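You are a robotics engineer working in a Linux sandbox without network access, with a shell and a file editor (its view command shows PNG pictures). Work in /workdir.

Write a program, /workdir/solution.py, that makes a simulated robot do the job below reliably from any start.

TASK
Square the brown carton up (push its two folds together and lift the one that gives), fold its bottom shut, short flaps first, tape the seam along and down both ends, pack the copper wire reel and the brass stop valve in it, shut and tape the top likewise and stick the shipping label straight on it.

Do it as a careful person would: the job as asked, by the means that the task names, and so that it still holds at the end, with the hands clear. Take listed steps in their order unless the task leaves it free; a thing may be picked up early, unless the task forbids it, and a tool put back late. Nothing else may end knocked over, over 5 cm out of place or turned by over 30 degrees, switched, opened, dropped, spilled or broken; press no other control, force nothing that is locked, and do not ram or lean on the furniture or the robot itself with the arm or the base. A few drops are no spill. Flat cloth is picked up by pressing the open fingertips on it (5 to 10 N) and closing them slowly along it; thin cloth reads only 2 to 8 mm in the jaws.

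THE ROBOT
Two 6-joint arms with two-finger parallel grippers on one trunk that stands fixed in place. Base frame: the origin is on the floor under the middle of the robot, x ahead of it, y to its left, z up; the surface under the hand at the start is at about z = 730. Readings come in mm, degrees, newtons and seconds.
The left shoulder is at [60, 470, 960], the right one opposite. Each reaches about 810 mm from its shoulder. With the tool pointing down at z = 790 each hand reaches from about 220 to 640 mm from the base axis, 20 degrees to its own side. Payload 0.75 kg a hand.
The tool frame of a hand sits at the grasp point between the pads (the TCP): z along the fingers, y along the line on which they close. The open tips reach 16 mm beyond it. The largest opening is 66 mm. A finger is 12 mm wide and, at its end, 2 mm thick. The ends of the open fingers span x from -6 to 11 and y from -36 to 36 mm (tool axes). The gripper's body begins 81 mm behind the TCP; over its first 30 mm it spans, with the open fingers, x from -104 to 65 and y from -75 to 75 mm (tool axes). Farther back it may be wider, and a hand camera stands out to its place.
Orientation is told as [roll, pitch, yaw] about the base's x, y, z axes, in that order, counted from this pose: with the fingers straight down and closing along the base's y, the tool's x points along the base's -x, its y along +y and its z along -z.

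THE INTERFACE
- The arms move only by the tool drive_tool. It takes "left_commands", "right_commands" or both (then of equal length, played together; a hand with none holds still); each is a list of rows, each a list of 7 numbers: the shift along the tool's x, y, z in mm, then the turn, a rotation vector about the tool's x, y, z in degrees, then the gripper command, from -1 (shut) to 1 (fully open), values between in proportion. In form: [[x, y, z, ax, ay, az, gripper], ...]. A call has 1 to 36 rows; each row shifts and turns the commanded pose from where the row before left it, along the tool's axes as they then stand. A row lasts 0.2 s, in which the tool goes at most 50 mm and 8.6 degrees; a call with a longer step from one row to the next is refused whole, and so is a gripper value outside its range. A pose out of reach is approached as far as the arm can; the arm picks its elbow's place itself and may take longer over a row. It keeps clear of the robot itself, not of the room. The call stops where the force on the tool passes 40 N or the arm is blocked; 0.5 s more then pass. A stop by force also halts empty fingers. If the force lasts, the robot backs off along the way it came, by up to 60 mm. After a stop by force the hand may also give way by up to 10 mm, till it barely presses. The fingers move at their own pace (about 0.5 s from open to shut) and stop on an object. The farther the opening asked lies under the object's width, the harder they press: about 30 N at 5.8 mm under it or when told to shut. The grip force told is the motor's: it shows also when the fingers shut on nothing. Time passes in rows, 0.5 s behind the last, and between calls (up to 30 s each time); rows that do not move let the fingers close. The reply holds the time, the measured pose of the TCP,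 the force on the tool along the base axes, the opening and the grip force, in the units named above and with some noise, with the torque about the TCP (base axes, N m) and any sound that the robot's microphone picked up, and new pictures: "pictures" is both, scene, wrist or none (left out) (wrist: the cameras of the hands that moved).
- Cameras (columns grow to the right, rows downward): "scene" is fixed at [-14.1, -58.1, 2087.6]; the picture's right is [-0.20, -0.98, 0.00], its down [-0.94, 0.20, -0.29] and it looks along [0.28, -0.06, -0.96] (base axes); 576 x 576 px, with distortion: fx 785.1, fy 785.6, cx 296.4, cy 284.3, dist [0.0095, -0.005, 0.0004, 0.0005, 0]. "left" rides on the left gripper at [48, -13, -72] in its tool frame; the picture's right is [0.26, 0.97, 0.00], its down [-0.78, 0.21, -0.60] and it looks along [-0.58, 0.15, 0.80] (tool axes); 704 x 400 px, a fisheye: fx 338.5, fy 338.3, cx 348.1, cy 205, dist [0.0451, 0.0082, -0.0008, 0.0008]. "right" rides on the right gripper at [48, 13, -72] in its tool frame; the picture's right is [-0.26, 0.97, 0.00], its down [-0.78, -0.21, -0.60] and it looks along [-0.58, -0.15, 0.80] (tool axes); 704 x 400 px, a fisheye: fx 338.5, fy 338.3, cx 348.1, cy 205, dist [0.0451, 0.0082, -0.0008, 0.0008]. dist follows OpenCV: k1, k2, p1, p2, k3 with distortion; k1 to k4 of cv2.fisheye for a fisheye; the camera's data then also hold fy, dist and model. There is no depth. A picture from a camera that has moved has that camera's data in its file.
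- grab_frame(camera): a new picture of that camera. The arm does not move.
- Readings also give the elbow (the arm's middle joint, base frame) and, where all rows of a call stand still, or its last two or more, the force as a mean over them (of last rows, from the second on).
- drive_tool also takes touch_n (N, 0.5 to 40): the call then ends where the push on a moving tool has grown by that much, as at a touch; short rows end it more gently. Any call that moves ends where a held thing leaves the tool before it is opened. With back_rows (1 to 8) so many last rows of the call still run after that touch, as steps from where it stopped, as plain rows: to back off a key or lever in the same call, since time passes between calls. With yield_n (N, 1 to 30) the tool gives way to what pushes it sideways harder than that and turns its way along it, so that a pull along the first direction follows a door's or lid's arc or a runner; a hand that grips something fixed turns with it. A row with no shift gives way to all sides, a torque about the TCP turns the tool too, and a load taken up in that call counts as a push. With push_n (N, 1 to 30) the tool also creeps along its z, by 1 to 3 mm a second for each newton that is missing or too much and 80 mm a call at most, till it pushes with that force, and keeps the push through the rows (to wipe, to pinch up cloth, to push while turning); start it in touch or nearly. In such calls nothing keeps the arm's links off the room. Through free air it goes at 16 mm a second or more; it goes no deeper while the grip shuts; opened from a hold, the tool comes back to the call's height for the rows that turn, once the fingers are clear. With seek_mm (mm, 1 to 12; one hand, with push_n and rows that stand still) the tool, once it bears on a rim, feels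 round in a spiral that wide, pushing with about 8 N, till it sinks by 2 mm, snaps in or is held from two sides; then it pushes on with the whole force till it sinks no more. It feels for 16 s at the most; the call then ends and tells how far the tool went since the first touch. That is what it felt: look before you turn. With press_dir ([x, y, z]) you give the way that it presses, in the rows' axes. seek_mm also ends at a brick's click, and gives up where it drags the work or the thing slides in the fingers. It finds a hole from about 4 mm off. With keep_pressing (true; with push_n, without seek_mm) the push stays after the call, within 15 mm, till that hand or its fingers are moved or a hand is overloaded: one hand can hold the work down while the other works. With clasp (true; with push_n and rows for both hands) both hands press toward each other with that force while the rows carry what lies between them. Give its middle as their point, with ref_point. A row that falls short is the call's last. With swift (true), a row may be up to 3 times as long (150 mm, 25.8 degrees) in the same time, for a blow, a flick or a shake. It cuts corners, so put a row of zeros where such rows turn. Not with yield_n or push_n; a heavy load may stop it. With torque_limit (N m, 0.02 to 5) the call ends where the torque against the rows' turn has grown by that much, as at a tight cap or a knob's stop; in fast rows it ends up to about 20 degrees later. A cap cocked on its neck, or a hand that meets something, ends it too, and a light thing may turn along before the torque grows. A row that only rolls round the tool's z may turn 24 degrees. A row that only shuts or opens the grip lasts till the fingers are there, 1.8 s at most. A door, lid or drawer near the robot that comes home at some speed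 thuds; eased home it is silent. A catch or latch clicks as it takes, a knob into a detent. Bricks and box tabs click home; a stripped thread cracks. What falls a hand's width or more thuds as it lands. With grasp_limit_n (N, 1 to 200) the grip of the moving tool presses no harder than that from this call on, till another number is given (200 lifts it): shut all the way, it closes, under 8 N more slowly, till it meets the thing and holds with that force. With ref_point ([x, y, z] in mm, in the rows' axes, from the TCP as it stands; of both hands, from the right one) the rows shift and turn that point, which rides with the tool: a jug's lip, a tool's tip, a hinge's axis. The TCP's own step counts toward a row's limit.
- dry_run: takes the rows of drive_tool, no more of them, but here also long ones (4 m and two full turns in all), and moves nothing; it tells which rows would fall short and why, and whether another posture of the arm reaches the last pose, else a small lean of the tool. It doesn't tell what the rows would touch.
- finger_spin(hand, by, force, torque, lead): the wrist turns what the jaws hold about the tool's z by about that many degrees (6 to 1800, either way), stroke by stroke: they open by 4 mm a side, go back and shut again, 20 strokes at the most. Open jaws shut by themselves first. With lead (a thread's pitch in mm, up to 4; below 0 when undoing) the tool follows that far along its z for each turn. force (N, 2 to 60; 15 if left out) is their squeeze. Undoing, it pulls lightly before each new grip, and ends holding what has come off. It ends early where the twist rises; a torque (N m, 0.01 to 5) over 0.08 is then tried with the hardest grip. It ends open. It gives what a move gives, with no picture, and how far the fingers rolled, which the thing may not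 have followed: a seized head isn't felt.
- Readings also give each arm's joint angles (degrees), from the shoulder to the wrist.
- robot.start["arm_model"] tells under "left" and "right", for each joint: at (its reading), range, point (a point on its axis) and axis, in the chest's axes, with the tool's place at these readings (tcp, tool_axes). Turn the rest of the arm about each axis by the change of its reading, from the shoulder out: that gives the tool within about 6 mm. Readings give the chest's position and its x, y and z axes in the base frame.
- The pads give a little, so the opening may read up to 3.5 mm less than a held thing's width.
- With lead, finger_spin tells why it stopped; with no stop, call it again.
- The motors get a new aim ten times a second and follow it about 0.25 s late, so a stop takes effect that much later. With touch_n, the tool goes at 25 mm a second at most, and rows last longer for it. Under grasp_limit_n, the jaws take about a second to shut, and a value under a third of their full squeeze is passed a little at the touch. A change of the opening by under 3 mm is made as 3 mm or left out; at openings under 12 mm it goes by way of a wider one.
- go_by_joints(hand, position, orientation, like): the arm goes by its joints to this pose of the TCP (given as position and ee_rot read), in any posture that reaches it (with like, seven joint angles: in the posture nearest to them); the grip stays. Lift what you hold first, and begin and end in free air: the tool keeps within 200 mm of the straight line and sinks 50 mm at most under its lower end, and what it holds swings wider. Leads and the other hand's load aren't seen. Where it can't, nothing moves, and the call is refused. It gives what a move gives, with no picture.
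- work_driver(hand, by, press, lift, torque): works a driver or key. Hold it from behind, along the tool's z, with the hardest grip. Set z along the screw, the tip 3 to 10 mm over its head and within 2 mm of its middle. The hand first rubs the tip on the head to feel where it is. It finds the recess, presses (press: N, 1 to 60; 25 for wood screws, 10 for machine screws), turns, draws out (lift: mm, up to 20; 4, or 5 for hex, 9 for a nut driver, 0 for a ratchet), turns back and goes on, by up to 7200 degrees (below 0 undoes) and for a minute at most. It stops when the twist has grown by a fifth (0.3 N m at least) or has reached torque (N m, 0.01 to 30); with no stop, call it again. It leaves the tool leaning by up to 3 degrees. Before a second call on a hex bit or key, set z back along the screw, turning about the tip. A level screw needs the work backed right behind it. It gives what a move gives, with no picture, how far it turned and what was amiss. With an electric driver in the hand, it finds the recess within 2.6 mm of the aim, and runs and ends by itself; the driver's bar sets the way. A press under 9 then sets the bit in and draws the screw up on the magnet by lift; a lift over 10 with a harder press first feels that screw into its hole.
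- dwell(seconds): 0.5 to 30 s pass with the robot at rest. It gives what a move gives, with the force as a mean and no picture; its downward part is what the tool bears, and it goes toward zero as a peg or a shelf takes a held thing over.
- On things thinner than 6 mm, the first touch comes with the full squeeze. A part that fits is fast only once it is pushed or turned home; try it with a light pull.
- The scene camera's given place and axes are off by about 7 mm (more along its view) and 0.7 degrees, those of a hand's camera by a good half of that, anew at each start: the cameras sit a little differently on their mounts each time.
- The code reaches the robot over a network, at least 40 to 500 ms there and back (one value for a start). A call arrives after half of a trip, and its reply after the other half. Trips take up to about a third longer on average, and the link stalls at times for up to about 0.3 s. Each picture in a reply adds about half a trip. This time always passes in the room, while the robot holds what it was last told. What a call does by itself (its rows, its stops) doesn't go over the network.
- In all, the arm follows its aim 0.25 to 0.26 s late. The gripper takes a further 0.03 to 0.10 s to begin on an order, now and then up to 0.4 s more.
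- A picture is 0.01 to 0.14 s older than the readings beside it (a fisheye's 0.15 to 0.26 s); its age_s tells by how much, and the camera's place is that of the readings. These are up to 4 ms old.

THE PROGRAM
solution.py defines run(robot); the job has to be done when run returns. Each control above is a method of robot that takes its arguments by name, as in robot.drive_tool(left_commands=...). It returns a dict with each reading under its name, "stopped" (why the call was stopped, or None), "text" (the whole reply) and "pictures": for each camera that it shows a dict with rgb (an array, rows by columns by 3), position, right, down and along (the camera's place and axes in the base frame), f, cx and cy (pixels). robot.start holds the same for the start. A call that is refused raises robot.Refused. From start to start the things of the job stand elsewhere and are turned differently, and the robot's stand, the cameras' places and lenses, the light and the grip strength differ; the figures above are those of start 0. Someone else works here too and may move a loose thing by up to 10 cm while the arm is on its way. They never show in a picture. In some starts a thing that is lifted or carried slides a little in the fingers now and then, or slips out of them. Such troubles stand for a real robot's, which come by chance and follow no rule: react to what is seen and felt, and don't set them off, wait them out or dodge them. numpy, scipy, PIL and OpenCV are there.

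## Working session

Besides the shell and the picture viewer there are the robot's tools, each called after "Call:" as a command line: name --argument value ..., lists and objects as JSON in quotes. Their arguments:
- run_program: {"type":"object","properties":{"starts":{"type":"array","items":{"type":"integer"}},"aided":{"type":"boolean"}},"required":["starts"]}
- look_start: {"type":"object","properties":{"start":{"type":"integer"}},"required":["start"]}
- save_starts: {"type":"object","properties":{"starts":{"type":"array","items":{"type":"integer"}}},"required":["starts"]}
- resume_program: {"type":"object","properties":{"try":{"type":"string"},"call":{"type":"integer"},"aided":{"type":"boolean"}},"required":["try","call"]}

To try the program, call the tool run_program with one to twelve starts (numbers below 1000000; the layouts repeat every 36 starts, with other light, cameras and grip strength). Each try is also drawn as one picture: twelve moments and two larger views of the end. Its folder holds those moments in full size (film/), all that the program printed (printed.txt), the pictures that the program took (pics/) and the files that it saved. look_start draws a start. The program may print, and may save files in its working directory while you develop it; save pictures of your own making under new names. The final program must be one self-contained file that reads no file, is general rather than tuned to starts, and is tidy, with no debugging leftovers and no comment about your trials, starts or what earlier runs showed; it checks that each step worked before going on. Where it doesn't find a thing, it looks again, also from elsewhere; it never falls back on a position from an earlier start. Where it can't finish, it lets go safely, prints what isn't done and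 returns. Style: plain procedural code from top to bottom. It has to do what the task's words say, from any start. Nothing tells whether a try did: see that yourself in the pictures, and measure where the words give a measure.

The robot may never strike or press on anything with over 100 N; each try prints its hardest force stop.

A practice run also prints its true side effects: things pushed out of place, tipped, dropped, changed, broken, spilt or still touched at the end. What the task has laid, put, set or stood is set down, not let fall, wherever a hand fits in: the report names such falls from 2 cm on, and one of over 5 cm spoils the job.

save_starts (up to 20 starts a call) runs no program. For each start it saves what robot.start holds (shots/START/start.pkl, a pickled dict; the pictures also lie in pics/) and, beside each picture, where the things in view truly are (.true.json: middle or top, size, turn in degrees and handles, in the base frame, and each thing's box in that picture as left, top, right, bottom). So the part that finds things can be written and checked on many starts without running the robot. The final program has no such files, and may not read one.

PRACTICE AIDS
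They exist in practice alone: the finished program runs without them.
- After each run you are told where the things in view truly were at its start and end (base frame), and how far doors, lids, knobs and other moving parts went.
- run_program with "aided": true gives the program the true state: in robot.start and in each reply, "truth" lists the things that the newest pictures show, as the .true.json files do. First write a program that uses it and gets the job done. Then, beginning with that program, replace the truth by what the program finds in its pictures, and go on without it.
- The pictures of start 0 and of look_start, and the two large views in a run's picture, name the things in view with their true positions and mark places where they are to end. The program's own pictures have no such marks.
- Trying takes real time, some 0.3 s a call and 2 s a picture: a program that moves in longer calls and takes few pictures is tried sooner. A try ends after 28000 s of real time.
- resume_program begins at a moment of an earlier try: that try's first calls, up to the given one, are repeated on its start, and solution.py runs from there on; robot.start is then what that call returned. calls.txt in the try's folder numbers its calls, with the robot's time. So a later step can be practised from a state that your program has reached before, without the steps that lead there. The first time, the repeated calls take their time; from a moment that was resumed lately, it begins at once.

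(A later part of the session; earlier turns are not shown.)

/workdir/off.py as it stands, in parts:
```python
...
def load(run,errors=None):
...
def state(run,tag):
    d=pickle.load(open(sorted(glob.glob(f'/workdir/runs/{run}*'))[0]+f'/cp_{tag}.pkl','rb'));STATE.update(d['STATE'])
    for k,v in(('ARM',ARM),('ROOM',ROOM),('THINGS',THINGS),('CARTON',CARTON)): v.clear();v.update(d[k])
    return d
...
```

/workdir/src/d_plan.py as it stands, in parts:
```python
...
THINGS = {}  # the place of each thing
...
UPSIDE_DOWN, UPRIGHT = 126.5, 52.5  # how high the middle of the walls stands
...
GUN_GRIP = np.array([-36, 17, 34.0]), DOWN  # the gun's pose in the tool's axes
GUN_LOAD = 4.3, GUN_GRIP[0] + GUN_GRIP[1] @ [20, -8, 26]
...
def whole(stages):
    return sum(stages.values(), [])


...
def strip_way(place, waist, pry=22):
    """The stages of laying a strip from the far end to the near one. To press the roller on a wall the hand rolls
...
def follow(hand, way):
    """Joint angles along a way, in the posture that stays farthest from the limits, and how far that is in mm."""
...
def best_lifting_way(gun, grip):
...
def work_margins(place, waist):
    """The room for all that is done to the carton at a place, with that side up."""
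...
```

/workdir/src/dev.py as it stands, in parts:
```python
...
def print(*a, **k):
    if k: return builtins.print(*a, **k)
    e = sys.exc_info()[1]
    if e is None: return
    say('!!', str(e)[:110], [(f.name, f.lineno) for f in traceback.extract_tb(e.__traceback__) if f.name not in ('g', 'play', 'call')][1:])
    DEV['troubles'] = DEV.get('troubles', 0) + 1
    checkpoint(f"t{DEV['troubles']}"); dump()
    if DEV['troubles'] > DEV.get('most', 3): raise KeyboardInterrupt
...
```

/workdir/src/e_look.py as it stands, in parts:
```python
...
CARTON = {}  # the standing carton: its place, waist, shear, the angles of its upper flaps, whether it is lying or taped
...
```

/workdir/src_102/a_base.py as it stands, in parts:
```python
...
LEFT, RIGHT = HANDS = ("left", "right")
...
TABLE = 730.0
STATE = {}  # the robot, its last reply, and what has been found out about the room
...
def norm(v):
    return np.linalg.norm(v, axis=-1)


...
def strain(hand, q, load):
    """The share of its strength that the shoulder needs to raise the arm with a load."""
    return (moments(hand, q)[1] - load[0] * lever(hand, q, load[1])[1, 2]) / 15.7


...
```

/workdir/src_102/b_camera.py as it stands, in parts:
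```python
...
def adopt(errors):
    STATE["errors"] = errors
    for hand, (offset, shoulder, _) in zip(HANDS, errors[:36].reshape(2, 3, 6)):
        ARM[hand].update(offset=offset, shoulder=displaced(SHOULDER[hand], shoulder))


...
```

View /workdir/runs/103_start37/film.png

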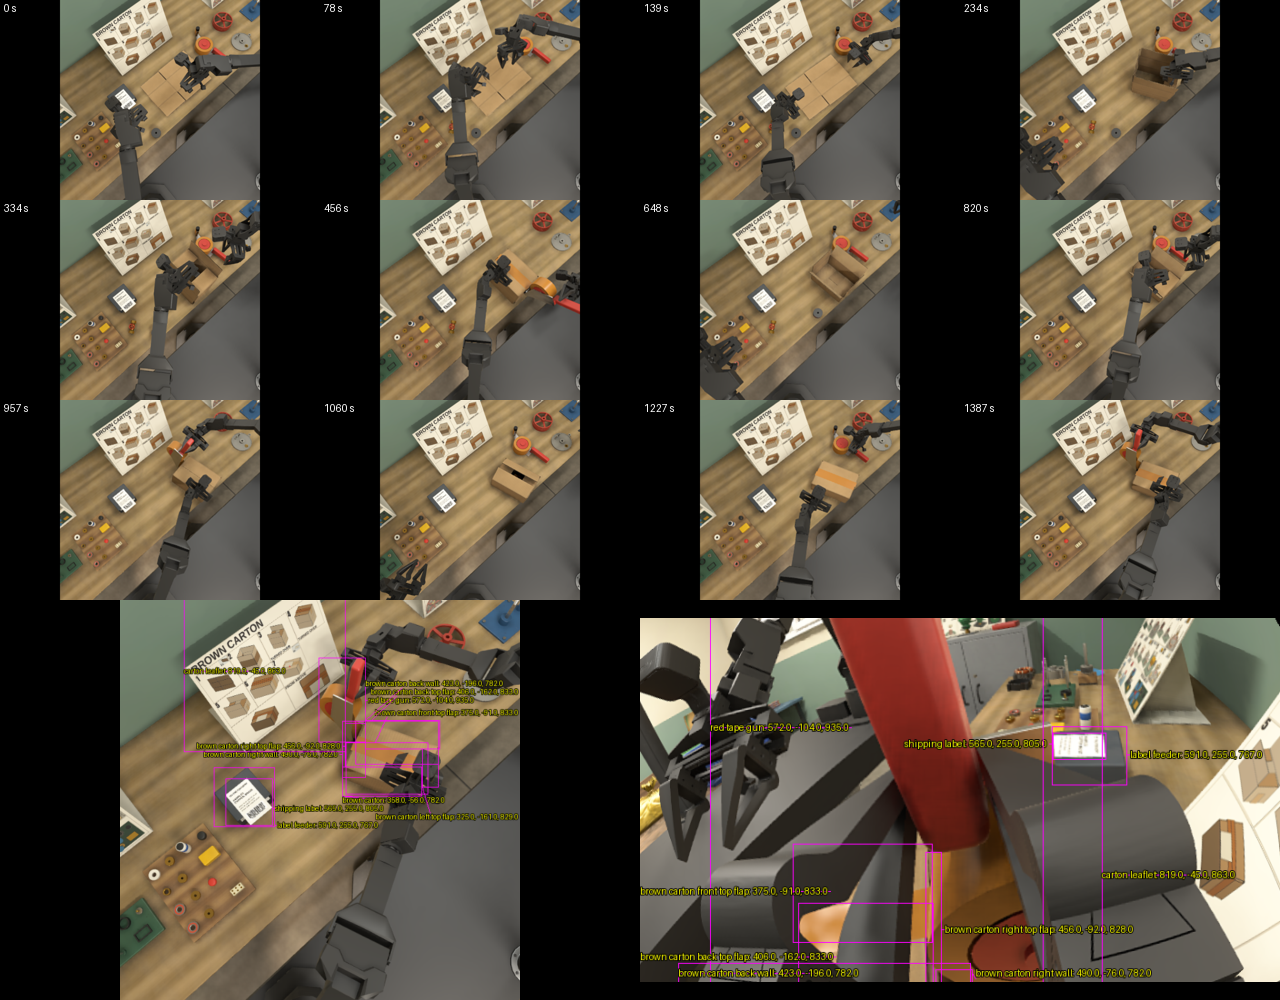

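View /workdir/v/m.png

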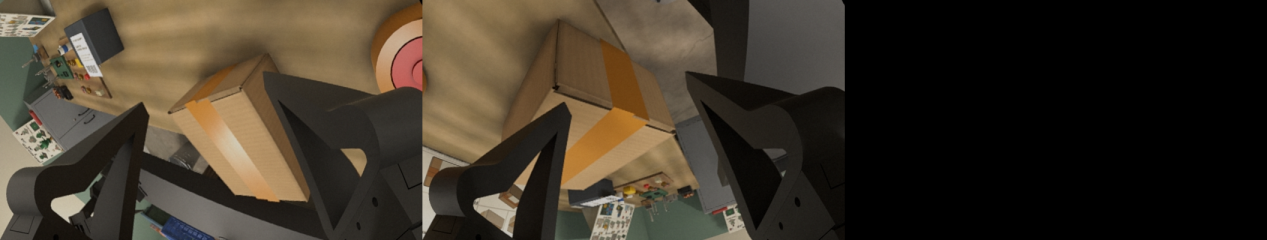

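```bash
cd /workdir; export OMP_NUM_THREADS=1 OPENBLAS_NUM_THREADS=1; cat t17.py | cut -c1-260; cat t48.py | cut -c1-200; for r in runs/10[123]*; do echo "$(basename $r) $(grep -h 'press_on_wall\|tape_shown\|pay out' $r/say.txt | awk '{ if ($1=="press_on_wall") printf "%s/%s%s ", $3,$4,($5==""?"-":""); else if ($1=="tape_shown") {gsub(/[\[\].]/,""); printf "[%s %s %s|%s %s %s] ", $(NF-5),$(NF-4),$(NF-3),$(NF-2),$(NF-1),$NF} else printf "NOPAY "}')"; done | cut -c1-250
```

```text
"""t17.py RUN A B: roller (by kinematics) and true gun in the true carton's axes"""
exec(open('/workdir/off.py').read())
run=sorted(glob.glob(f'/workdir/runs/{sys.argv[1]}*'))[0];D=pickle.load(open(run+'/log.pkl','rb'));reset()
cps=sorted(pickle.load(open(f,'rb'))['moves'] for f in glob.glob(run+'/cp_*.pkl'));first=cps[0] if cps and cps[0]>2 else 0
tr=dict(min((pickle.load(open(f,'rb')) for f in glob.glob(run+'/cp_*.pkl')),key=lambda d:d['moves'])['truth']);tr={k:dict(v,n=-1) for k,v in tr.items()}
for i,r in enumerate(D['log']):
    n=i+first
    for t in r.get('truth') or []: tr[t['name'].replace('brown carton ','')]=dict(t,n=n)
    if not int(sys.argv[2])<=n<=int(sys.argv[3]) or r['control'] in('grab_frame','start'): continue
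    STATE['reply']=r
    for h in HANDS: ARM[h].update(r['arm'][h])
    c=r['carton'];pl=c['place'];R=rot(Z,pl[3]);top=own(pl,(c['waist']+52.5)*Z)
    p,ax=forward(RIGHT,joints(RIGHT));pt=ARM[RIGHT]['point'];pa,aa=aimed(RIGHT)
    G=ax@GUN_GRIP[1];lean=np.degrees(np.arctan2((R.T@G[:,0])[0],-G[2,0]));g=tr.get('red tape gun',{'n':-1})
    O=(np.array(tr['brown carton']['centre'])+tr['back wall']['centre'])/2
    q=joints(RIGHT);a=ARM[RIGHT];qc=inverse(RIGHT,a['command'],read_joints(RIGHT),SHOULDER[RIGHT])+a['offset']+droop(RIGHT,q)[0];J=lever(RIGHT,q,pt)
    band=droop(RIGHT,q)[1];W=1/(band*STIFFNESS+0.03);F=np.linalg.lstsq(J*W[:,None],STIFFNESS*(qc-q)*W,rcond=None)[0]
    print(f"#{n} aim{((pa+aa@pt-top)@R).round()} is{((p+ax@pt-top)@R)} F{(ARM[RIGHT]['push']@R).round()[[0,2]]} F6 {STIFFNESS[5]*(qc-q)[5]:.2f}/{(J@R[:,0])[5]:.3f} T{np.array(r['right_ft_torque'])@ax[:,2]:.2f} ax{np.degrees((R.T@G[:,2])[[0,2]]).round()} lean{l
exec(open('/workdir/off.py').read())
for run in sorted(glob.glob(f'/workdir/runs/{sys.argv[1]}*')):
    D=pickle.load(open(run+'/log.pkl','rb'));L=D['log']
    for line in open(run+'/say.txt'):
        if 'take_gun #' not in line: continue
        i=int(line.split('#')[1].split()[0])
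        while L[i]['control']!='grab_frame': i+=1
        r0=L[i-1];r=L[i+4]
        for h in HANDS: ARM[h].update(r0['arm'][h])
        c=r0['carton'];strip=strip_way(c['place'],c['waist'],GUN_GRIP);w=strip['coming']
        ps=[(w[0][0]+k*(w[1][0]-w[0][0]),w[0][1]) for k in np.linspace(0,1,6)]
        qs=np.array([inverse(RIGHT,p,ARM[RIGHT]['aim']) for p in ps])
        print(run[14:],c['place'][[0,1,3]].round(),c['waist'],'q2',qs[:,1].round(),'q3',qs[[0,-1],2].round(),'strain',np.round([100*strain(RIGHT,q,ARM[RIGHT]['load']) for q in qs]),'F',np.round(r0['ri
101_start10 T-0.90/w23.5 T0.89/w23.2 [63 65 59|75 71 65] 
101_start11 T-0.82/w22.0 T0.91/w22.1 [62 55 53|78 74 70] T-0.81/w22.1 T0.87/w22.3 [73 67 6|73 71 37] T-0.77/w22.1 NOPAY T-0.84/w22.7 T0.89/w22.3 [72 65 66|84 81 79] 
101_start12 
101_start13 T-0.77/w22.2 T0.92/w21.9 [60 57 57|74 69 67] T-0.94/w22.5 T0.84/w22.2 [64 63 66|71 73 70] 
101_start15 T-0.82/w23.5 T0.85/w22.3 [61 54 52|79 72 75] T-0.78/w22.0 T0.92/w23.2 [70 67 67|75 73 66] 
101_start16 T-0.83/w26.6 T1.03/w27.1 [82 80 80|70 63 60] T-0.81/w26.6 T0.91/w26.6 [80 72 75|95 90 93] 
101_start17 T-0.85/w22.6 T0.88/w22.2 [71 68 67|77 73 69] T-0.80/w22.8 T1.00/w23.7 [75 72 68|73 72 69] 
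101_start18 T-0.83/w22.7 T0.84/w22.1 [59 52 53|79 75 70] T-0.78/w22.4 T0.88/w22.7 [73 61 10|71 74 76] T-0.84/w23.5 T0.91/w23.5 [69 65 65|73 76 76] 
101_start19 T-0.80/w24.5 T-0.78/w22.9 T0.84/w22.3 [78 73 71|77 71 69] 
101_start2 T-0.83/w22.9 T0.84/w22.2 [43 43 47|75 70 71] T-0.76/w22.1 T0.93/w23.2 [62 58 63|70 72 72] 
101_start7 T-0.81/w24.4 T0.87/w23.2 [46 47 47|77 71 0] T-0.79/w23.7 T0.94/w24.2 [46 48 48|77 71 71] T-0.84/w24.2 T0.93/w24.2 [56 55 58|70 72 69] 
101_start8 T-0.83/w24.4 T0.93/w25.4 [64 61 56|76 72 71] T-0.81/w24.6 T1.02/w25.4 [74 67 65|70 67 64] 
102_start10 T-0.78/w22.1 T0.94/w23.0 [61 57 68|79 70 70] T-0.78/w22.1 T1.01/w23.8 
102_start12 T-1.01/w23.2 T0.86/w21.9 [67 64 65|74 71 74] T-0.80/w22.9 T0.92/w22.5 [71 67 65|68 68 67] 
102_start20 T-0.80/w26.8 T1.07/w28.0 [73 68 66|72 70 68] T-0.77/w25.6 T0.91/w27.2 [72 68 66|75 70 73] 
102_start21 T-0.87/w22.6 T0.89/w22.8 [57 58 56|62 57 56] T-0.79/w22.2 T0.93/w23.2 [61 59 57|57 58 62] 
102_start22 T-0.80/w22.1 T0.86/w22.0 [77 73 71|76 71 68] T-0.83/w22.1 T0.95/w23.2 [78 73 71|73 73 74] 
102_start23 T-0.88/w22.0 T0.90/w22.0 [67 67 70|39 38 37] T-0.81/w22.8 T1.00/w23.8 [76 71 72|34 36 61] 
102_start24 T-0.79/w24.6 T0.92/w25.4 [53 51 53|76 72 72] T-0.80/w24.6 T0.94/w25.4 [70 62 60|80 73 70] 
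102_start25 T-0.81/w22.0 T0.84/w22.0 [48 66 73|75 73 69] T-0.81/w22.0 T0.92/w22.0 [78 76 71|72 69 73] 
102_start26 T-0.82/w26.7 T0.99/w27.0 [71 65 64|73 70 69] T-0.77/w26.1 T0.94/w27.0 [76 74 75|83 75 78] 
102_start27 T-0.78/w26.4 T1.00/w27.5 [64 57 58|73 67 68] T-0.92/w27.5 T0.98/w27.2 [70 66 70|70 72 71] 
102_start28 T-0.79/w23.0 T0.89/w23.0 [65 68 71|80 69 73] T-0.79/w22.6 T0.91/w23.0 [79 75 73|80 72 71] 
102_start29 T-0.77/w22.1 T0.86/w23.0 [72 63 60|79 74 74] T-0.90/w22.8 T0.92/w23.0 [68 65 72|77 73 72] 
103_start10 T-0.83/w22.7 T0.91/w23.5 [63 60 69|78 71 65] T-0.81/w23.0 T0.88/w22.4 [75 66 67|68 69 69] 
103_start19 T-0.88/w23.6 T0.89/w22.9 [79 75 72|75 71 71] T-0.78/w22.0 T0.90/w22.9 [76 70 71|74 73 72] 
103_start21 T-0.85/w22.8 T0.90/w22.8 [48 57 57|61 62 60] T-0.87/w22.8 T0.97/w23.6 [66 58 10|60 61 68] 
103_start23 T-0.75/w22.0 T0.85/w23.1 [66 69 71|40 39 38] T-0.81/w22.0 T0.96/w23.1 [81 73 74|30 34 55] 
103_start30 
103_start31 T-0.82/w22.0 T0.91/w23.5 [70 67 66|73 68 66] T-0.76/w22.0 T0.96/w23.0 [72 66 66|72 69 69] 
103_start32 T-0.83/w22.6- T0.89/w22.6 [67 63 55|74 68 69] T-0.83/w23.0 T0.87/w22.2 [66 63 63|70 68 73] 
103_start33 T-0.81/w24.6 T0.86/w24.6 [52 63 61|77 72 67] T-0.83/w24.6 T0.92/w24.6 [74 70 65|75 70 73] 
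103_start34 T-0.80/w21.8 T0.92/w22.3 [65 67 69|78 72 68] 
103_start35 T-0.89/w22.7 T0.91/w23.2 [69 61 61|78 72 72] T-0.85/w22.7 T0.91/w22.7 [75 68 68|72 71 73] 
103_start37 T-0.79/w23.6 T0.94/w24.9 [62 56 52|80 79 75] T-0.86/w24.5 NOPAY T-0.78/w23.6 T0.94/w24.5 [-0 -0 -0|86 86 85] 
103_start39 T-0.82/w22.3 T0.87/w22.4 [60 58 56|75 71 69] T-0.90/w22.1 T0.92/w22.4 [67 65 66|72 70 7] 
```

```bash
cd /workdir; export OMP_NUM_THREADS=1 OPENBLAS_NUM_THREADS=1; cat > t66.py <<'E'
import pickle,sys,numpy as np
L=pickle.load(open(f'/workdir/runs/{sys.argv[1]}/log.pkl','rb'))['log'];last=None
for i,r in enumerate(L):
    t=[t for t in r.get('truth') or [] if t['name']=='brown carton']
    if t and int(sys.argv[2])<=i<=int(sys.argv[3]):
        c=(t[0]['centre'],t[0]['yaw'])
        if last and (abs(c[1]-last[1])>1.5 or np.linalg.norm(np.subtract(c[0],last[0]))>3): print(i,r['control'],last,'->',c,'L',r.get('left_position'),'R',r.get('right_position'),r['arm']['right']['held'])
        last=c
E
python3 t66.py 103_start37 100 455; python3 - <<'E'
exec(open('/workdir/off.py').read())
d=state('103_start37',8);adopt(STATE['errors']);print(CARTON['place'],THINGS['gun'],np.array(list(work_margins(CARTON['place'],UPRIGHT))).min())
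g=THINGS['gun'];w=best_lifting_way(g,GUN_GRIP);print(STATE['margin'],[p[0].round() for p in w])
for yaw in (5,10,17,25):
  for y in (-140,-125):
    pl=np.array([395,y,TABLE,yaw]);print(yaw,y,max(strain(RIGHT,q,GUN_LOAD) for q in follow(RIGHT,whole(strip_way(pl,UPRIGHT)))[0]))
E
```

```text
104 drive_tool ([338.0, -59.0, 856.0], -144.0) -> ([345.0, -55.0, 856.0], -144.0) L [399.3, 474.4, 1094.2] R [452.1, -71.7, 1030.0] None
114 drive_tool ([345.0, -55.0, 856.0], -144.0) -> ([345.0, -56.0, 873.0], -145.0) L [331.9, -43.2, 919.4] R [442.7, -192.8, 913.8] None
115 drive_tool ([345.0, -56.0, 873.0], -145.0) -> ([412.0, -34.0, 869.0], -180.0) L [408.7, -18.2, 912.4] R [412.9, -203.5, 909.2] None
116 drive_tool ([412.0, -34.0, 869.0], -180.0) -> ([414.0, -34.0, 856.0], 180.0) L [408.4, 23.4, 916.3] R [412.6, -242.8, 914.5] None
126 drive_tool ([414.0, -33.0, 856.0], 180.0) -> ([414.0, -39.0, 856.0], 180.0) L [352.1, -108.2, 920.8] R [371.1, -139.3, 920.4] None
140 drive_tool ([414.0, -39.0, 856.0], 180.0) -> ([413.0, -38.0, 856.0], -180.0) L [352.2, -108.1, 921.0] R [469.7, -316.9, 874.1] gun
168 drive_tool ([411.0, -34.0, 856.0], -178.0) -> ([406.0, -24.0, 856.0], -174.0) L [441.5, 27.4, 1004.0] R [460.1, -372.8, 764.2] gun
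181 drive_tool ([406.0, -24.0, 856.0], -174.0) -> ([409.0, -23.0, 875.0], -174.0) L [397.8, -8.4, 894.5] R [423.6, -191.2, 890.0] None
182 drive_tool ([409.0, -23.0, 875.0], -174.0) -> ([382.0, -65.0, 863.0], 97.0) L [355.5, -51.0, 859.0] R [374.8, -236.2, 858.3] None
183 drive_tool ([382.0, -65.0, 863.0], 97.0) -> ([383.0, -65.0, 843.0], 95.0) L [352.9, -8.8, 862.7] R [378.1, -276.4, 862.5] None
190 drive_tool ([383.0, -65.0, 843.0], 95.0) -> ([386.0, -67.0, 860.0], 116.0) L [414.7, -48.8, 910.7] R [436.7, -232.3, 911.0] None
191 drive_tool ([386.0, -67.0, 860.0], 116.0) -> ([395.0, -60.0, 802.0], 6.0) L [337.3, -51.1, 839.0] R [353.1, -236.9, 836.7] None
192 drive_tool ([395.0, -60.0, 802.0], 6.0) -> ([398.0, -61.0, 782.0], 6.0) L [332.0, -10.5, 841.1] R [358.2, -278.5, 842.2] None
272 drive_tool ([398.0, -62.0, 782.0], 6.0) -> ([395.0, -61.0, 782.0], 6.0) L [399.7, 475.3, 1093.7] R [301.9, -151.5, 814.2] None
285 drive_tool ([396.0, -61.0, 782.0], 6.0) -> ([391.0, -64.0, 782.0], 6.0) L [400.2, 474.7, 1093.8] R [495.9, -133.9, 810.5] None
314 drive_tool ([390.0, -68.0, 782.0], 7.0) -> ([384.0, -64.0, 782.0], 11.0) L [331.6, -144.9, 847.4] R [438.5, -308.5, 874.5] gun
332 drive_tool ([384.0, -65.0, 782.0], 11.0) -> ([373.0, -55.0, 782.0], 17.0) L [332.1, -132.9, 918.2] R [461.8, -371.9, 766.1] gun
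371 drive_tool ([373.0, -55.0, 782.0], 17.0) -> ([372.0, -58.0, 782.0], 18.0) L [330.4, -145.0, 847.6] R [355.7, -169.9, 846.0] None
413 drive_tool ([371.0, -62.0, 782.0], 20.0) -> ([359.0, -51.0, 782.0], 25.0) L [371.1, 9.6, 929.7] R [462.5, -373.6, 765.3] gun
[ 393.9 -140.   730.     4.9] [ 493.1 -355.5  730.     5.2] 18.868749999999977
10.524404319286077 [array([ 459., -376.,  764.]), array([ 458., -375.,  783.]), array([ 417., -355.,  799.]), array([ 432., -369.,  834.]), array([ 449., -384.,  857.]), array([ 465., -399.,  872.]), array([ 473., -408.,  876.]), array([ 473., -408.,  896.]), array([ 473., -408., 1006.])]
5 -140 0.986264479544229
5 -125 0.9976054178684253
10 -140 1.0172612940187524
10 -125 1.0290948256962027
17 -140 1.058747283218119
17 -125 1.071427520712629
25 -140 1.1046482107052205Traceback (most recent call last):
  File "<stdin>", line 6, in <module>
TypeError: 'NoneType' object is not iterable
```

```bash
cd /workdir && wc -l src/*.py && cat src/a_base.py
```

```text
   435 src/a_base.py
   195 src/b_camera.py
   190 src/c_find.py
   526 src/d_plan.py
   116 src/dev.py
   208 src/e_look.py
   513 src/f_job.py
  2183 total
"""Erects a carton, tapes its bottom, packs it, tapes its top and labels it.

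Lengths are in mm, angles in degrees, forces in N, places in the base frame. A pose is (position, axes);
a waypoint is a pose, with the force that the tool is to exert there as an optional third member.
"""
import re
from contextlib import suppress

import cv2
import numpy as np
from scipy.sparse import coo_matrix
from scipy.sparse.csgraph import connected_components
from scipy.spatial.transform import Rotation

X, Y, Z = np.eye(3)
LEFT, RIGHT = HANDS = ("left", "right")
SIDE = {LEFT: 1, RIGHT: -1}
OTHER = {LEFT: RIGHT, RIGHT: LEFT}
TABLE = 730.0
STATE = {}  # the robot, its last reply, and what has been found out about the room


class Trouble(Exception):
    """A step has not worked."""


# ---------------------------------------------------------------- geometry

def sin(angle):
    return np.sin(np.radians(angle))


def cos(angle):
    return np.cos(np.radians(angle))


def norm(v):
    return np.linalg.norm(v, axis=-1)


def unit(v):
    return np.asarray(v, float) / norm(v)[..., None]


def heading(angle):
    return np.stack([cos(angle), sin(angle), 0 * cos(angle)], -1)


def azimuth(v):
    return np.degrees(np.arctan2(v[1], v[0]))


def wrap(angle, period=360):
    return (angle + period / 2) % period - period / 2


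def rot(axis, angle):
    x, y, z = unit(axis)
    k = np.array([[0, -z, y], [z, 0, -x], [-y, x, 0]])
    return np.eye(3) + sin(angle) * k + (1 - cos(angle)) * k @ k


def frame(z, x):
    """Axes with this z, and with x as near to the given one as can be."""
    y = unit(np.cross(z, x))
    return np.column_stack([np.cross(y, unit(z)), y, unit(z)])


def moved(pose, shift):
    return (pose[0] + shift, *pose[1:])


def grid(*ranges):
    return np.stack(np.meshgrid(*ranges, indexing="ij"), -1).reshape(-1, len(ranges)).astype(float)


# ---------------------------------------------------------------- the arms

LINKS = np.array([[0, 0, 0], [0, 0, 0], [60, 0, 300], [0, 0, 200], [0, 0, 100], [0, 0, 0]], float)
LOWEST = np.array([-175, -104, 2, -175, -105, -175.0])
HIGHEST = np.array([175, 70, 178, 175, 126, 175.0])
STIFFNESS = np.array([1.2, 4.2, 3.8, 0.7, 1.3, 0.19])  # N m per degree
FARTHEST_LEAD = 50  # a command that lies much farther beyond the tool counts as a blocked arm
DOWN = np.diag([-1.0, 1, -1])
TIP = np.array([2, 0, 16.0])
SHOULDER = {hand: (np.array([60.0, 470 * SIDE[hand], 960]), np.eye(3)) for hand in HANDS}  # as the readings have it
ARM = {hand: {} for hand in HANDS}
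EMPTY = dict(held=None, carried=[], load=(0, TIP), point=TIP)  # what a hand holds, its outline, its weight, where it pushes


def chain(hand, q, shoulder=None):
    """The joints' points and axes, and the tool's pose, at the joint angles q."""
    (p, axes), points, directions = shoulder or ARM[hand]["shoulder"], [], []
    roll = -SIDE[hand] * Z
    for link, axis, angle in zip(LINKS, (roll, Y, Y, roll, Y, roll), q):
        p = p + axes @ link
        points.append(p)
        directions.append(axes @ axis)
        axes = axes @ rot(axis, angle)
    return np.array(points), np.array(directions), p + 200 * axes[:, 2], axes


def forward(hand, q, shoulder=None):
    return chain(hand, q, shoulder)[2:]


def inverse(hand, pose, near=None, shoulder=None):
    """Joint angles for a pose, in the posture nearest to near; None if it is too far."""
    p, axes = shoulder or ARM[hand]["shoulder"]
    w = (pose[0] - 200 * pose[1][:, 2] - p) @ axes
    d, upper, fore, crank = norm(w), np.hypot(60, 300), 300, np.arctan2(60, 300)
    if not 60 < d < upper + fore - 0.5:
        return None
    q2 = np.arctan2(np.hypot(w[0], w[1]), w[2]) - np.arccos((upper**2 + d**2 - fore**2) / (2 * upper * d)) - crank
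    q3 = np.pi - np.arccos((upper**2 + fore**2 - d**2) / (2 * upper * fore)) + crank
    m = (axes @ rot(Z, azimuth(w)) @ rot(Y, np.degrees(q2 + q3))).T @ pose[1]
    s = -SIDE[hand]
    q = np.degrees([s * np.arctan2(w[1], w[0]), q2, q3, s * np.arctan2(m[1, 2], m[0, 2]),
                    np.arccos(np.clip(m[2, 2], -1, 1)), s * np.arctan2(m[2, 1], -m[2, 0])])
    return q if near is None or np.abs(q - near).sum() <= np.abs(flipped(q) - near).sum() else flipped(q)


def flipped(q):
    """The other posture of the wrist for the same pose."""
    return np.r_[q[:3], wrap(q[3] + 180), -q[4], wrap(q[5] + 180)]


def within(q, margin=0):
    return q is not None and (q > LOWEST + margin).all() and (q < HIGHEST - margin).all()


def lever(hand, q, point):
    """The matrix that turns a force at a point of the tool into joint torques."""
    points, axes, p, tool = chain(hand, q)
    return np.cross(axes, p + tool @ point - points) / 1000


def moments(hand, q):
    """The moments of the arm's own weight about its joints, in N m."""
    points, axes, _, tool = chain(hand, q)
    index = np.arange(6)[:, None]
    arms = (points[4] + tool @ [-15, 0, 80] - points
            + 0.7 * (points[4] - points) * (index < 3) + 0.8 * (points[2] - points) * (index < 2))
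    return (np.cross(arms, -0.0118 * Z) * axes).sum(1)


def strain(hand, q, load):
    """The share of its strength that the shoulder needs to raise the arm with a load."""
    return (moments(hand, q)[1] - load[0] * lever(hand, q, load[1])[1, 2]) / 15.7


def droop(hand, q):
    """How far the joints sag under the arm's weight and its load, and their dead band."""
    moment, (weight, middle) = moments(hand, q), ARM[hand]["load"]
    sag = moment * [0, 0.1034, 0.068, 0.466, 0.339, 0] - weight * lever(hand, q, middle) @ Z / STIFFNESS
    return sag, np.array([0.14, 0.27 + 0.0483 * abs(moment[1]), 0.43, 0.22, 0.18, 0.2])


def read_joints(hand):
    """The joint angles as read, refined by the finer reading of the tool's pose."""
    reply = STATE["reply"]
    q = np.array(reply[hand + "_joint angles"])[[0, 1, 3, 4, 5, 6]]
    axes = Rotation.from_euler("xyz", reply[hand + "_ee_rot"], degrees=True).as_matrix() @ DOWN
    fine = inverse(hand, (np.array(reply[hand + "_position"]), axes), q, SHOULDER[hand])
    return fine if fine is not None and np.abs(fine - q).max() < 0.5 else q


def joints(hand):
    return read_joints(hand) + ARM[hand]["offset"]


def actual(hand, point=TIP):
    """Where a point of the tool has got to."""
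    p, axes = forward(hand, joints(hand))
    return p + axes @ point


def aimed(hand):
    return forward(hand, ARM[hand]["aim"])


def opening(hand):
    return STATE["reply"][hand + "_gripper_width"]


def call(control, **arguments):
    reply = getattr(STATE["robot"], control)(**arguments)
    STATE["reply"] = {**STATE["reply"], **reply}
    STATE["sounds"] += str(reply.get("heard") or "")
    return reply


def by_joints(hand, q):
    """Sends an arm to the joint angles q by its joints; tells whether it went."""
    arm = ARM[hand]
    read = q - arm["offset"] - droop(hand, q)[0]
    p, axes = forward(hand, read, SHOULDER[hand])
    try:
        call("go_by_joints", hand=hand, position=p.tolist(), like=np.insert(read, 2, 0).tolist(),
             orientation=Rotation.from_matrix(axes @ DOWN).as_euler("xyz", degrees=True).tolist())
    except STATE["robot"].Refused:
        return False
    arm.update(aim=q, lead=np.zeros(6), push=np.zeros(3), command=(p, axes))
    return True


def anchor(hand):
    """Makes the commanded pose known, as that which keeps the arm where it is."""
    if not by_joints(hand, joints(hand)):
        ARM[hand].update(aim=joints(hand), lead=np.zeros(6), push=np.zeros(3),
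                         command=forward(hand, read_joints(hand), SHOULDER[hand]))


def next_row(hand, q, push, lead):
    """The row that brings the soft arm to the joint angles q, pushing with the given force."""
    arm = ARM[hand]
    sag, band = droop(hand, q)
    if lead:
        arm["lead"] = np.clip(arm["lead"] + 2 * (q - arm["aim"]), -band, band)
    beyond = lever(hand, q, arm["point"]) @ push / STIFFNESS
    beyond *= FARTHEST_LEAD / max(1000 * norm(np.radians(beyond) @ lever(hand, q, np.zeros(3))), FARTHEST_LEAD)
    goal = forward(hand, q + arm["lead"] - arm["offset"] - sag + beyond, SHOULDER[hand])
    p, axes = arm["command"]
    shift = axes.T @ (goal[0] - p)
    turn = Rotation.from_matrix(axes.T @ goal[1]).as_rotvec(degrees=True)
    shift, turn = shift * 49.5 / max(norm(shift), 49.5), turn * 8.5 / max(norm(turn), 8.5)
    arm.update(aim=q, push=push, command=(p + axes @ shift, axes @ Rotation.from_rotvec(turn, True).as_matrix()))
    return [*shift.tolist(), *turn.tolist(), float(np.clip(arm["jaws"] / 33 - 1, -1, 1))]


def paced(tracks):
    """The tracks with rows put in where a shoulder rises with little strength to spare."""
    angles = {hand: np.array([ARM[hand]["aim"]] + [q for q, _ in track]) for hand, track in tracks.items()}
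    splits = np.max([-np.diff(way[:, 1]) / np.interp([strain(hand, q, ARM[hand]["load"]) for q in way[:-1]], [0.86, 0.98], [7, 1.2])
                     for hand, way in angles.items()], 0)
    return {hand: [(q, push) for before, (after, push), n in zip(angles[hand], track, splits)
                   for q in np.linspace(before, after, max(int(n), 0) + 2)[1:]] for hand, track in tracks.items()}


def play(tracks, lead=True):
    """Plays a list of (joint angles, push) for each hand, a row for each."""
    tracks = paced(tracks)
    while any(tracks.values()):
        rows = {hand + "_commands": [next_row(hand, q, push, lead) for q, push in track[:36]]
                for hand, track in tracks.items()}
        reply, played = call("drive_tool", **rows), 36
        cause = reply["stopped"] or "out of reach" * ("out of reach" in reply["text"])
        if cause:
            for hand in HANDS:
                anchor(hand)
            if "left the tool" not in cause or any(ARM[hand]["held"] in ("gun", "reel", "valve") for hand in tracks):
                raise Trouble(f"a move was cut short ({cause})")
            played = int(re.search(r"\d+", cause)[0])
        tracks = {hand: track[played:] for hand, track in tracks.items()}


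def count_rows(a, b, step, turn):
    angle = np.degrees(np.arccos(np.clip((np.trace(a[1].T @ b[1]) - 1) / 2, -1, 1)))
    return int(np.ceil(max(norm(b[0] - a[0]) / step, angle / turn, 1)))


def go(left=None, right=None, step=25, turn=5, still=0, lead=True):
    """Moves the hands together in straight lines through their waypoints; step and turn are a row's."""
    ways = {hand: [way] if isinstance(way, tuple) else way for hand, way in zip(HANDS, (left, right)) if way}
    last = {hand: (*aimed(hand), ARM[hand]["push"]) for hand in ways}
    tracks = {hand: [(ARM[hand]["aim"], ARM[hand]["push"])] for hand in ways}
    for waypoints in zip(*ways.values()):
        goal = {hand: (*waypoint, np.zeros(3))[:3] for hand, waypoint in zip(ways, waypoints)}
        rows = max(max(count_rows(last[hand], goal[hand], step, turn),
                       int(np.ceil(norm(goal[hand][2] - last[hand][2]) / 3))) for hand in ways)
        for hand, track in tracks.items():
            a, b = last[hand], goal[hand]
            twist = Rotation.from_matrix(a[1].T @ b[1]).as_rotvec()
            for k in np.arange(1, rows + 1) / rows:
                pose = a[0] + k * (b[0] - a[0]), a[1] @ Rotation.from_rotvec(k * twist).as_matrix()
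                q = inverse(hand, pose, track[-1][0])
                if not within(q) or np.abs(q - track[-1][0]).max() > 60:
                    raise Trouble(f"the {hand} hand cannot reach {pose[0].round()}")
                track.append((q, a[2] + k * (b[2] - a[2])))
        last = goal
    play({hand: track[1:] + track[-1:] * still for hand, track in tracks.items()}, lead)


def set_jaws(hand, width, rows=3):
    """Opens or shuts the jaws with the arm at rest; with no rows, they move during the next move."""
    ARM[hand]["jaws"] = width
    if rows:
        play({hand: [(ARM[hand]["aim"], ARM[hand]["push"])] * rows})


def stick(tip, toward, slope, roll=0):
    """The pose with the fingertips at tip, pointing toward an azimuth and down by slope."""
    axes = frame(cos(slope) * heading(toward) - sin(slope) * Z, -sin(slope) * heading(toward) - cos(slope) * Z)
    axes = axes @ rot(Z, roll)
    return tip - axes @ TIP, axes


# ---------------------------------------------------------------- keeping clear

def solid(middle, size, axes=np.eye(3)):
    return np.array(middle, float), axes, np.array(size, float) / 2


def shell(x0, x1, y0, y1, z0, z1, pitch=22):
    """Points on the surface of a block."""
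    points = grid(*[np.linspace(a, b, int(np.ceil((b - a) / pitch)) + 1) for a, b in ((x0, x1), (y0, y1), (z0, z1))])
    return points[((points == [x0, y0, z0]) | (points == [x1, y1, z1])).any(1)]


FINGER = np.array([[x, y, z] for z in range(16, -53, -17)
                   for x in np.linspace(-3 - 0.37 * (16 - z), 8 + 0.32 * (16 - z), 3)
                   for y in (0, 2 + 0.37 * (16 - z))])
PALM = {hand: [shell(-25, 25, -76, 76, -99, -73), shell(-113, -60, -27, 27, -138, -93),
               shell(44, 65, -13 * SIDE[hand] - 14, -13 * SIDE[hand] + 14, -94, -72),
               shell(-60, -25, -20, 20, -133, -85), shell(-34, 34, -34, 34, -160, -100, 34)] for hand in HANDS}
ROOM = {"table": [solid((600, 0, TABLE - 100), (900, 3000, 200))], "beam": [solid((0, 0, 770), (350, 1400, 112))],
        "arm bases": [solid(p - 110 * Z, (110, 110, 100)) for p, _ in SHOULDER.values()],
        "leaflets": [solid((662, 0, TABLE - 29), (120, 3000, 900), rot(Y, 29))]}


def obstacles(*without):
    return [block for name, blocks in ROOM.items() if name not in without for block in blocks]


def fingers(width):
    finger = FINGER + width / 2 * Y
    return [finger, finger * [1, -1, 1]]


def outline(hand, q, width=None, carried=None):
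    """Points all over the arm, the hand and what it carries, and a radius for each."""
    points, _, p, axes = chain(hand, q)
    parts = PALM[hand] + (fingers(ARM[hand]["jaws"]) + ARM[hand]["carried"] if width is None else fingers(width) + carried)
    tool = np.vstack(parts) @ axes.T + p
    links = np.vstack([np.linspace(points[1], points[2], 7)[1:], np.linspace(points[2], points[4], 9),
                       p - 170 * axes[:, 2]])
    return np.vstack([tool, links]), np.r_[np.zeros(len(tool)), np.full(len(links), 40.0)]


def distance(points, block):
    beyond = np.abs((points - block[0]) @ block[1]) - block[2]
    return norm(np.maximum(beyond, 0)) + np.minimum(beyond.max(-1), 0)


def gap(points, radii, solids):
    return min((distance(points, block) - radii).min() for block in solids)


def arm_solids(hand, q):
    points, _, p, axes = chain(hand, q)
    parts = [((0, 0, -28), (56, 90, 90)), ((20, 0, -86), (90, 152, 28)), ((-45, 0, -115), (140, 60, 55)),
             ((0, 0, -165), (76, 76, 130))]
    parts += [((part.max(0) + part.min(0)) / 2, np.ptp(part, axis=0)) for part in ARM[hand]["carried"]]
    links = [solid((a + b) / 2, (70, 70, norm(b - a) + 60), frame(b - a, np.cross(b - a, Z) + 1e-6))
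             for a, b in (points[[1, 2]], points[[2, 4]])]
    return [solid(p + axes @ middle, size, axes) for middle, size in parts] + links


def joint_rows(hand, a, b):
    rows = 1
    while True:
        angles = np.linspace(a, b, rows + 1)
        poses = [forward(hand, q) for q in angles]
        if all(count_rows(u, v, 42, 7.5) == 1 for u, v in zip(poses, poses[1:])):
            return list(angles[1:])
        rows += 1 + rows // 8


def route(hand, a, b, solids):
    """Joint angles, row by row, that lead from a to b around the solids."""
    ends = [(points, gap(points, radii, solids)) for points, radii in (outline(hand, a), outline(hand, b))]

    def free(u, v):
        for q in np.linspace(u, v, int(np.abs(v - u).max() / 3) + 2):
            points, radii = outline(hand, q)
            if gap(points, radii, solids) < min(30, *[g - 3 + 0.15 * norm(points - end).max() for end, g in ends]):
                return False
        return True

    def around(q):
        p, axes = forward(hand, q)
        home = unit((SHOULDER[hand][0] - p) * [1, 1, 0])
        near = [inverse(hand, (p + k * way, axes), q)
                for k in (50, 100, 160, 230) for way in (Z, -axes[:, 2], unit(Z + home), home)]
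        return [q] + [c for c in near if within(c) and np.abs(c - q).max() < 70 and free(q, c)][:8]

    def length(way):
        return np.abs(np.diff(way, axis=0) * [2, 2, 2, 1, 1, 0.5]).max(1).sum()

    ways = [[a, b]]
    if not free(a, b):
        starts, goals, mean = around(a), around(b), (a + b) / 2
        high = [np.r_[mean[0] - back, lift, mean[3:]] for back in (0, 25, 50) for lift in ((-10, 80), (-35, 100))]
        ways = sorted(([a, u, v, b] for u in starts for v in goals), key=length)
        ways += sorted(([a, u, m, v, b] for u in starts[:5] for v in goals[:5] for m in high), key=length)
    for way in ways:
        if all(free(u, v) for u, v in zip(way[1:-2], way[2:-1])):
            return [q for u, v in zip(way, way[1:]) if norm(u - v) > 1e-6 for q in joint_rows(hand, u, v)] or [b]
    raise Trouble(f"there is no free way for the {hand} hand")


def sweep(ways):
    """Plays ways of joint angles. Where a wrist is nearly straight, rows would lose the posture: joints take over."""
    bent = np.all([np.abs(way)[:, 4] > 9 for way in ways.values()], 0)
    for part in np.split(np.arange(len(bent)), np.flatnonzero(np.diff(bent)) + 1):
        if bent[part[0]]:
            play({hand: [(way[k], np.zeros(3)) for k in [*part, part[-1]]] for hand, way in ways.items()})
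        elif not all(by_joints(hand, way[min(part[-1] + 1, len(way) - 1)]) for hand, way in ways.items()):
            raise Trouble("a wrist cannot turn over")


def travel(left=None, right=None):
    """Brings the hands through free air to poses or joint angles, together where their ways lie apart."""
    goals = {hand: inverse(hand, goal) if isinstance(goal, tuple) else np.array(goal, float)
             for hand, goal in zip(HANDS, (left, right)) if goal is not None}
    for hand, q in goals.items():
        if not within(q):
            raise Trouble(f"a place is out of the {hand} hand's reach")
    room = obstacles()
    if len(goals) == 2:
        ways = {hand: route(hand, ARM[hand]["aim"], goals[hand], room) for hand in HANDS}
        rows = max(map(len, ways.values()))
        ways = {hand: way + way[-1:] * (rows - len(way)) for hand, way in ways.items()}
        apart = [gap(*outline(LEFT, a), arm_solids(RIGHT, b)) for a, b in zip(ways[LEFT], ways[RIGHT])]
        if min(apart) > min(40, apart[0] - 3, apart[-1] - 3):
            return sweep(ways)
    for hand in sorted(goals, key=lambda h: -gap(*outline(h, goals[h]), arm_solids(OTHER[h], ARM[OTHER[h]]["aim"]))):
        sweep({hand: route(hand, ARM[hand]["aim"], goals[hand], room + arm_solids(OTHER[hand], ARM[OTHER[hand]]["aim"]))})


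def wake(robot):
    STATE.update(robot=robot, reply=robot.start, sounds="", errors=np.zeros(42))
    for hand in HANDS:
        ARM[hand].update(offset=np.zeros(6), shoulder=SHOULDER[hand], jaws=66, **EMPTY)
        anchor(hand)
```

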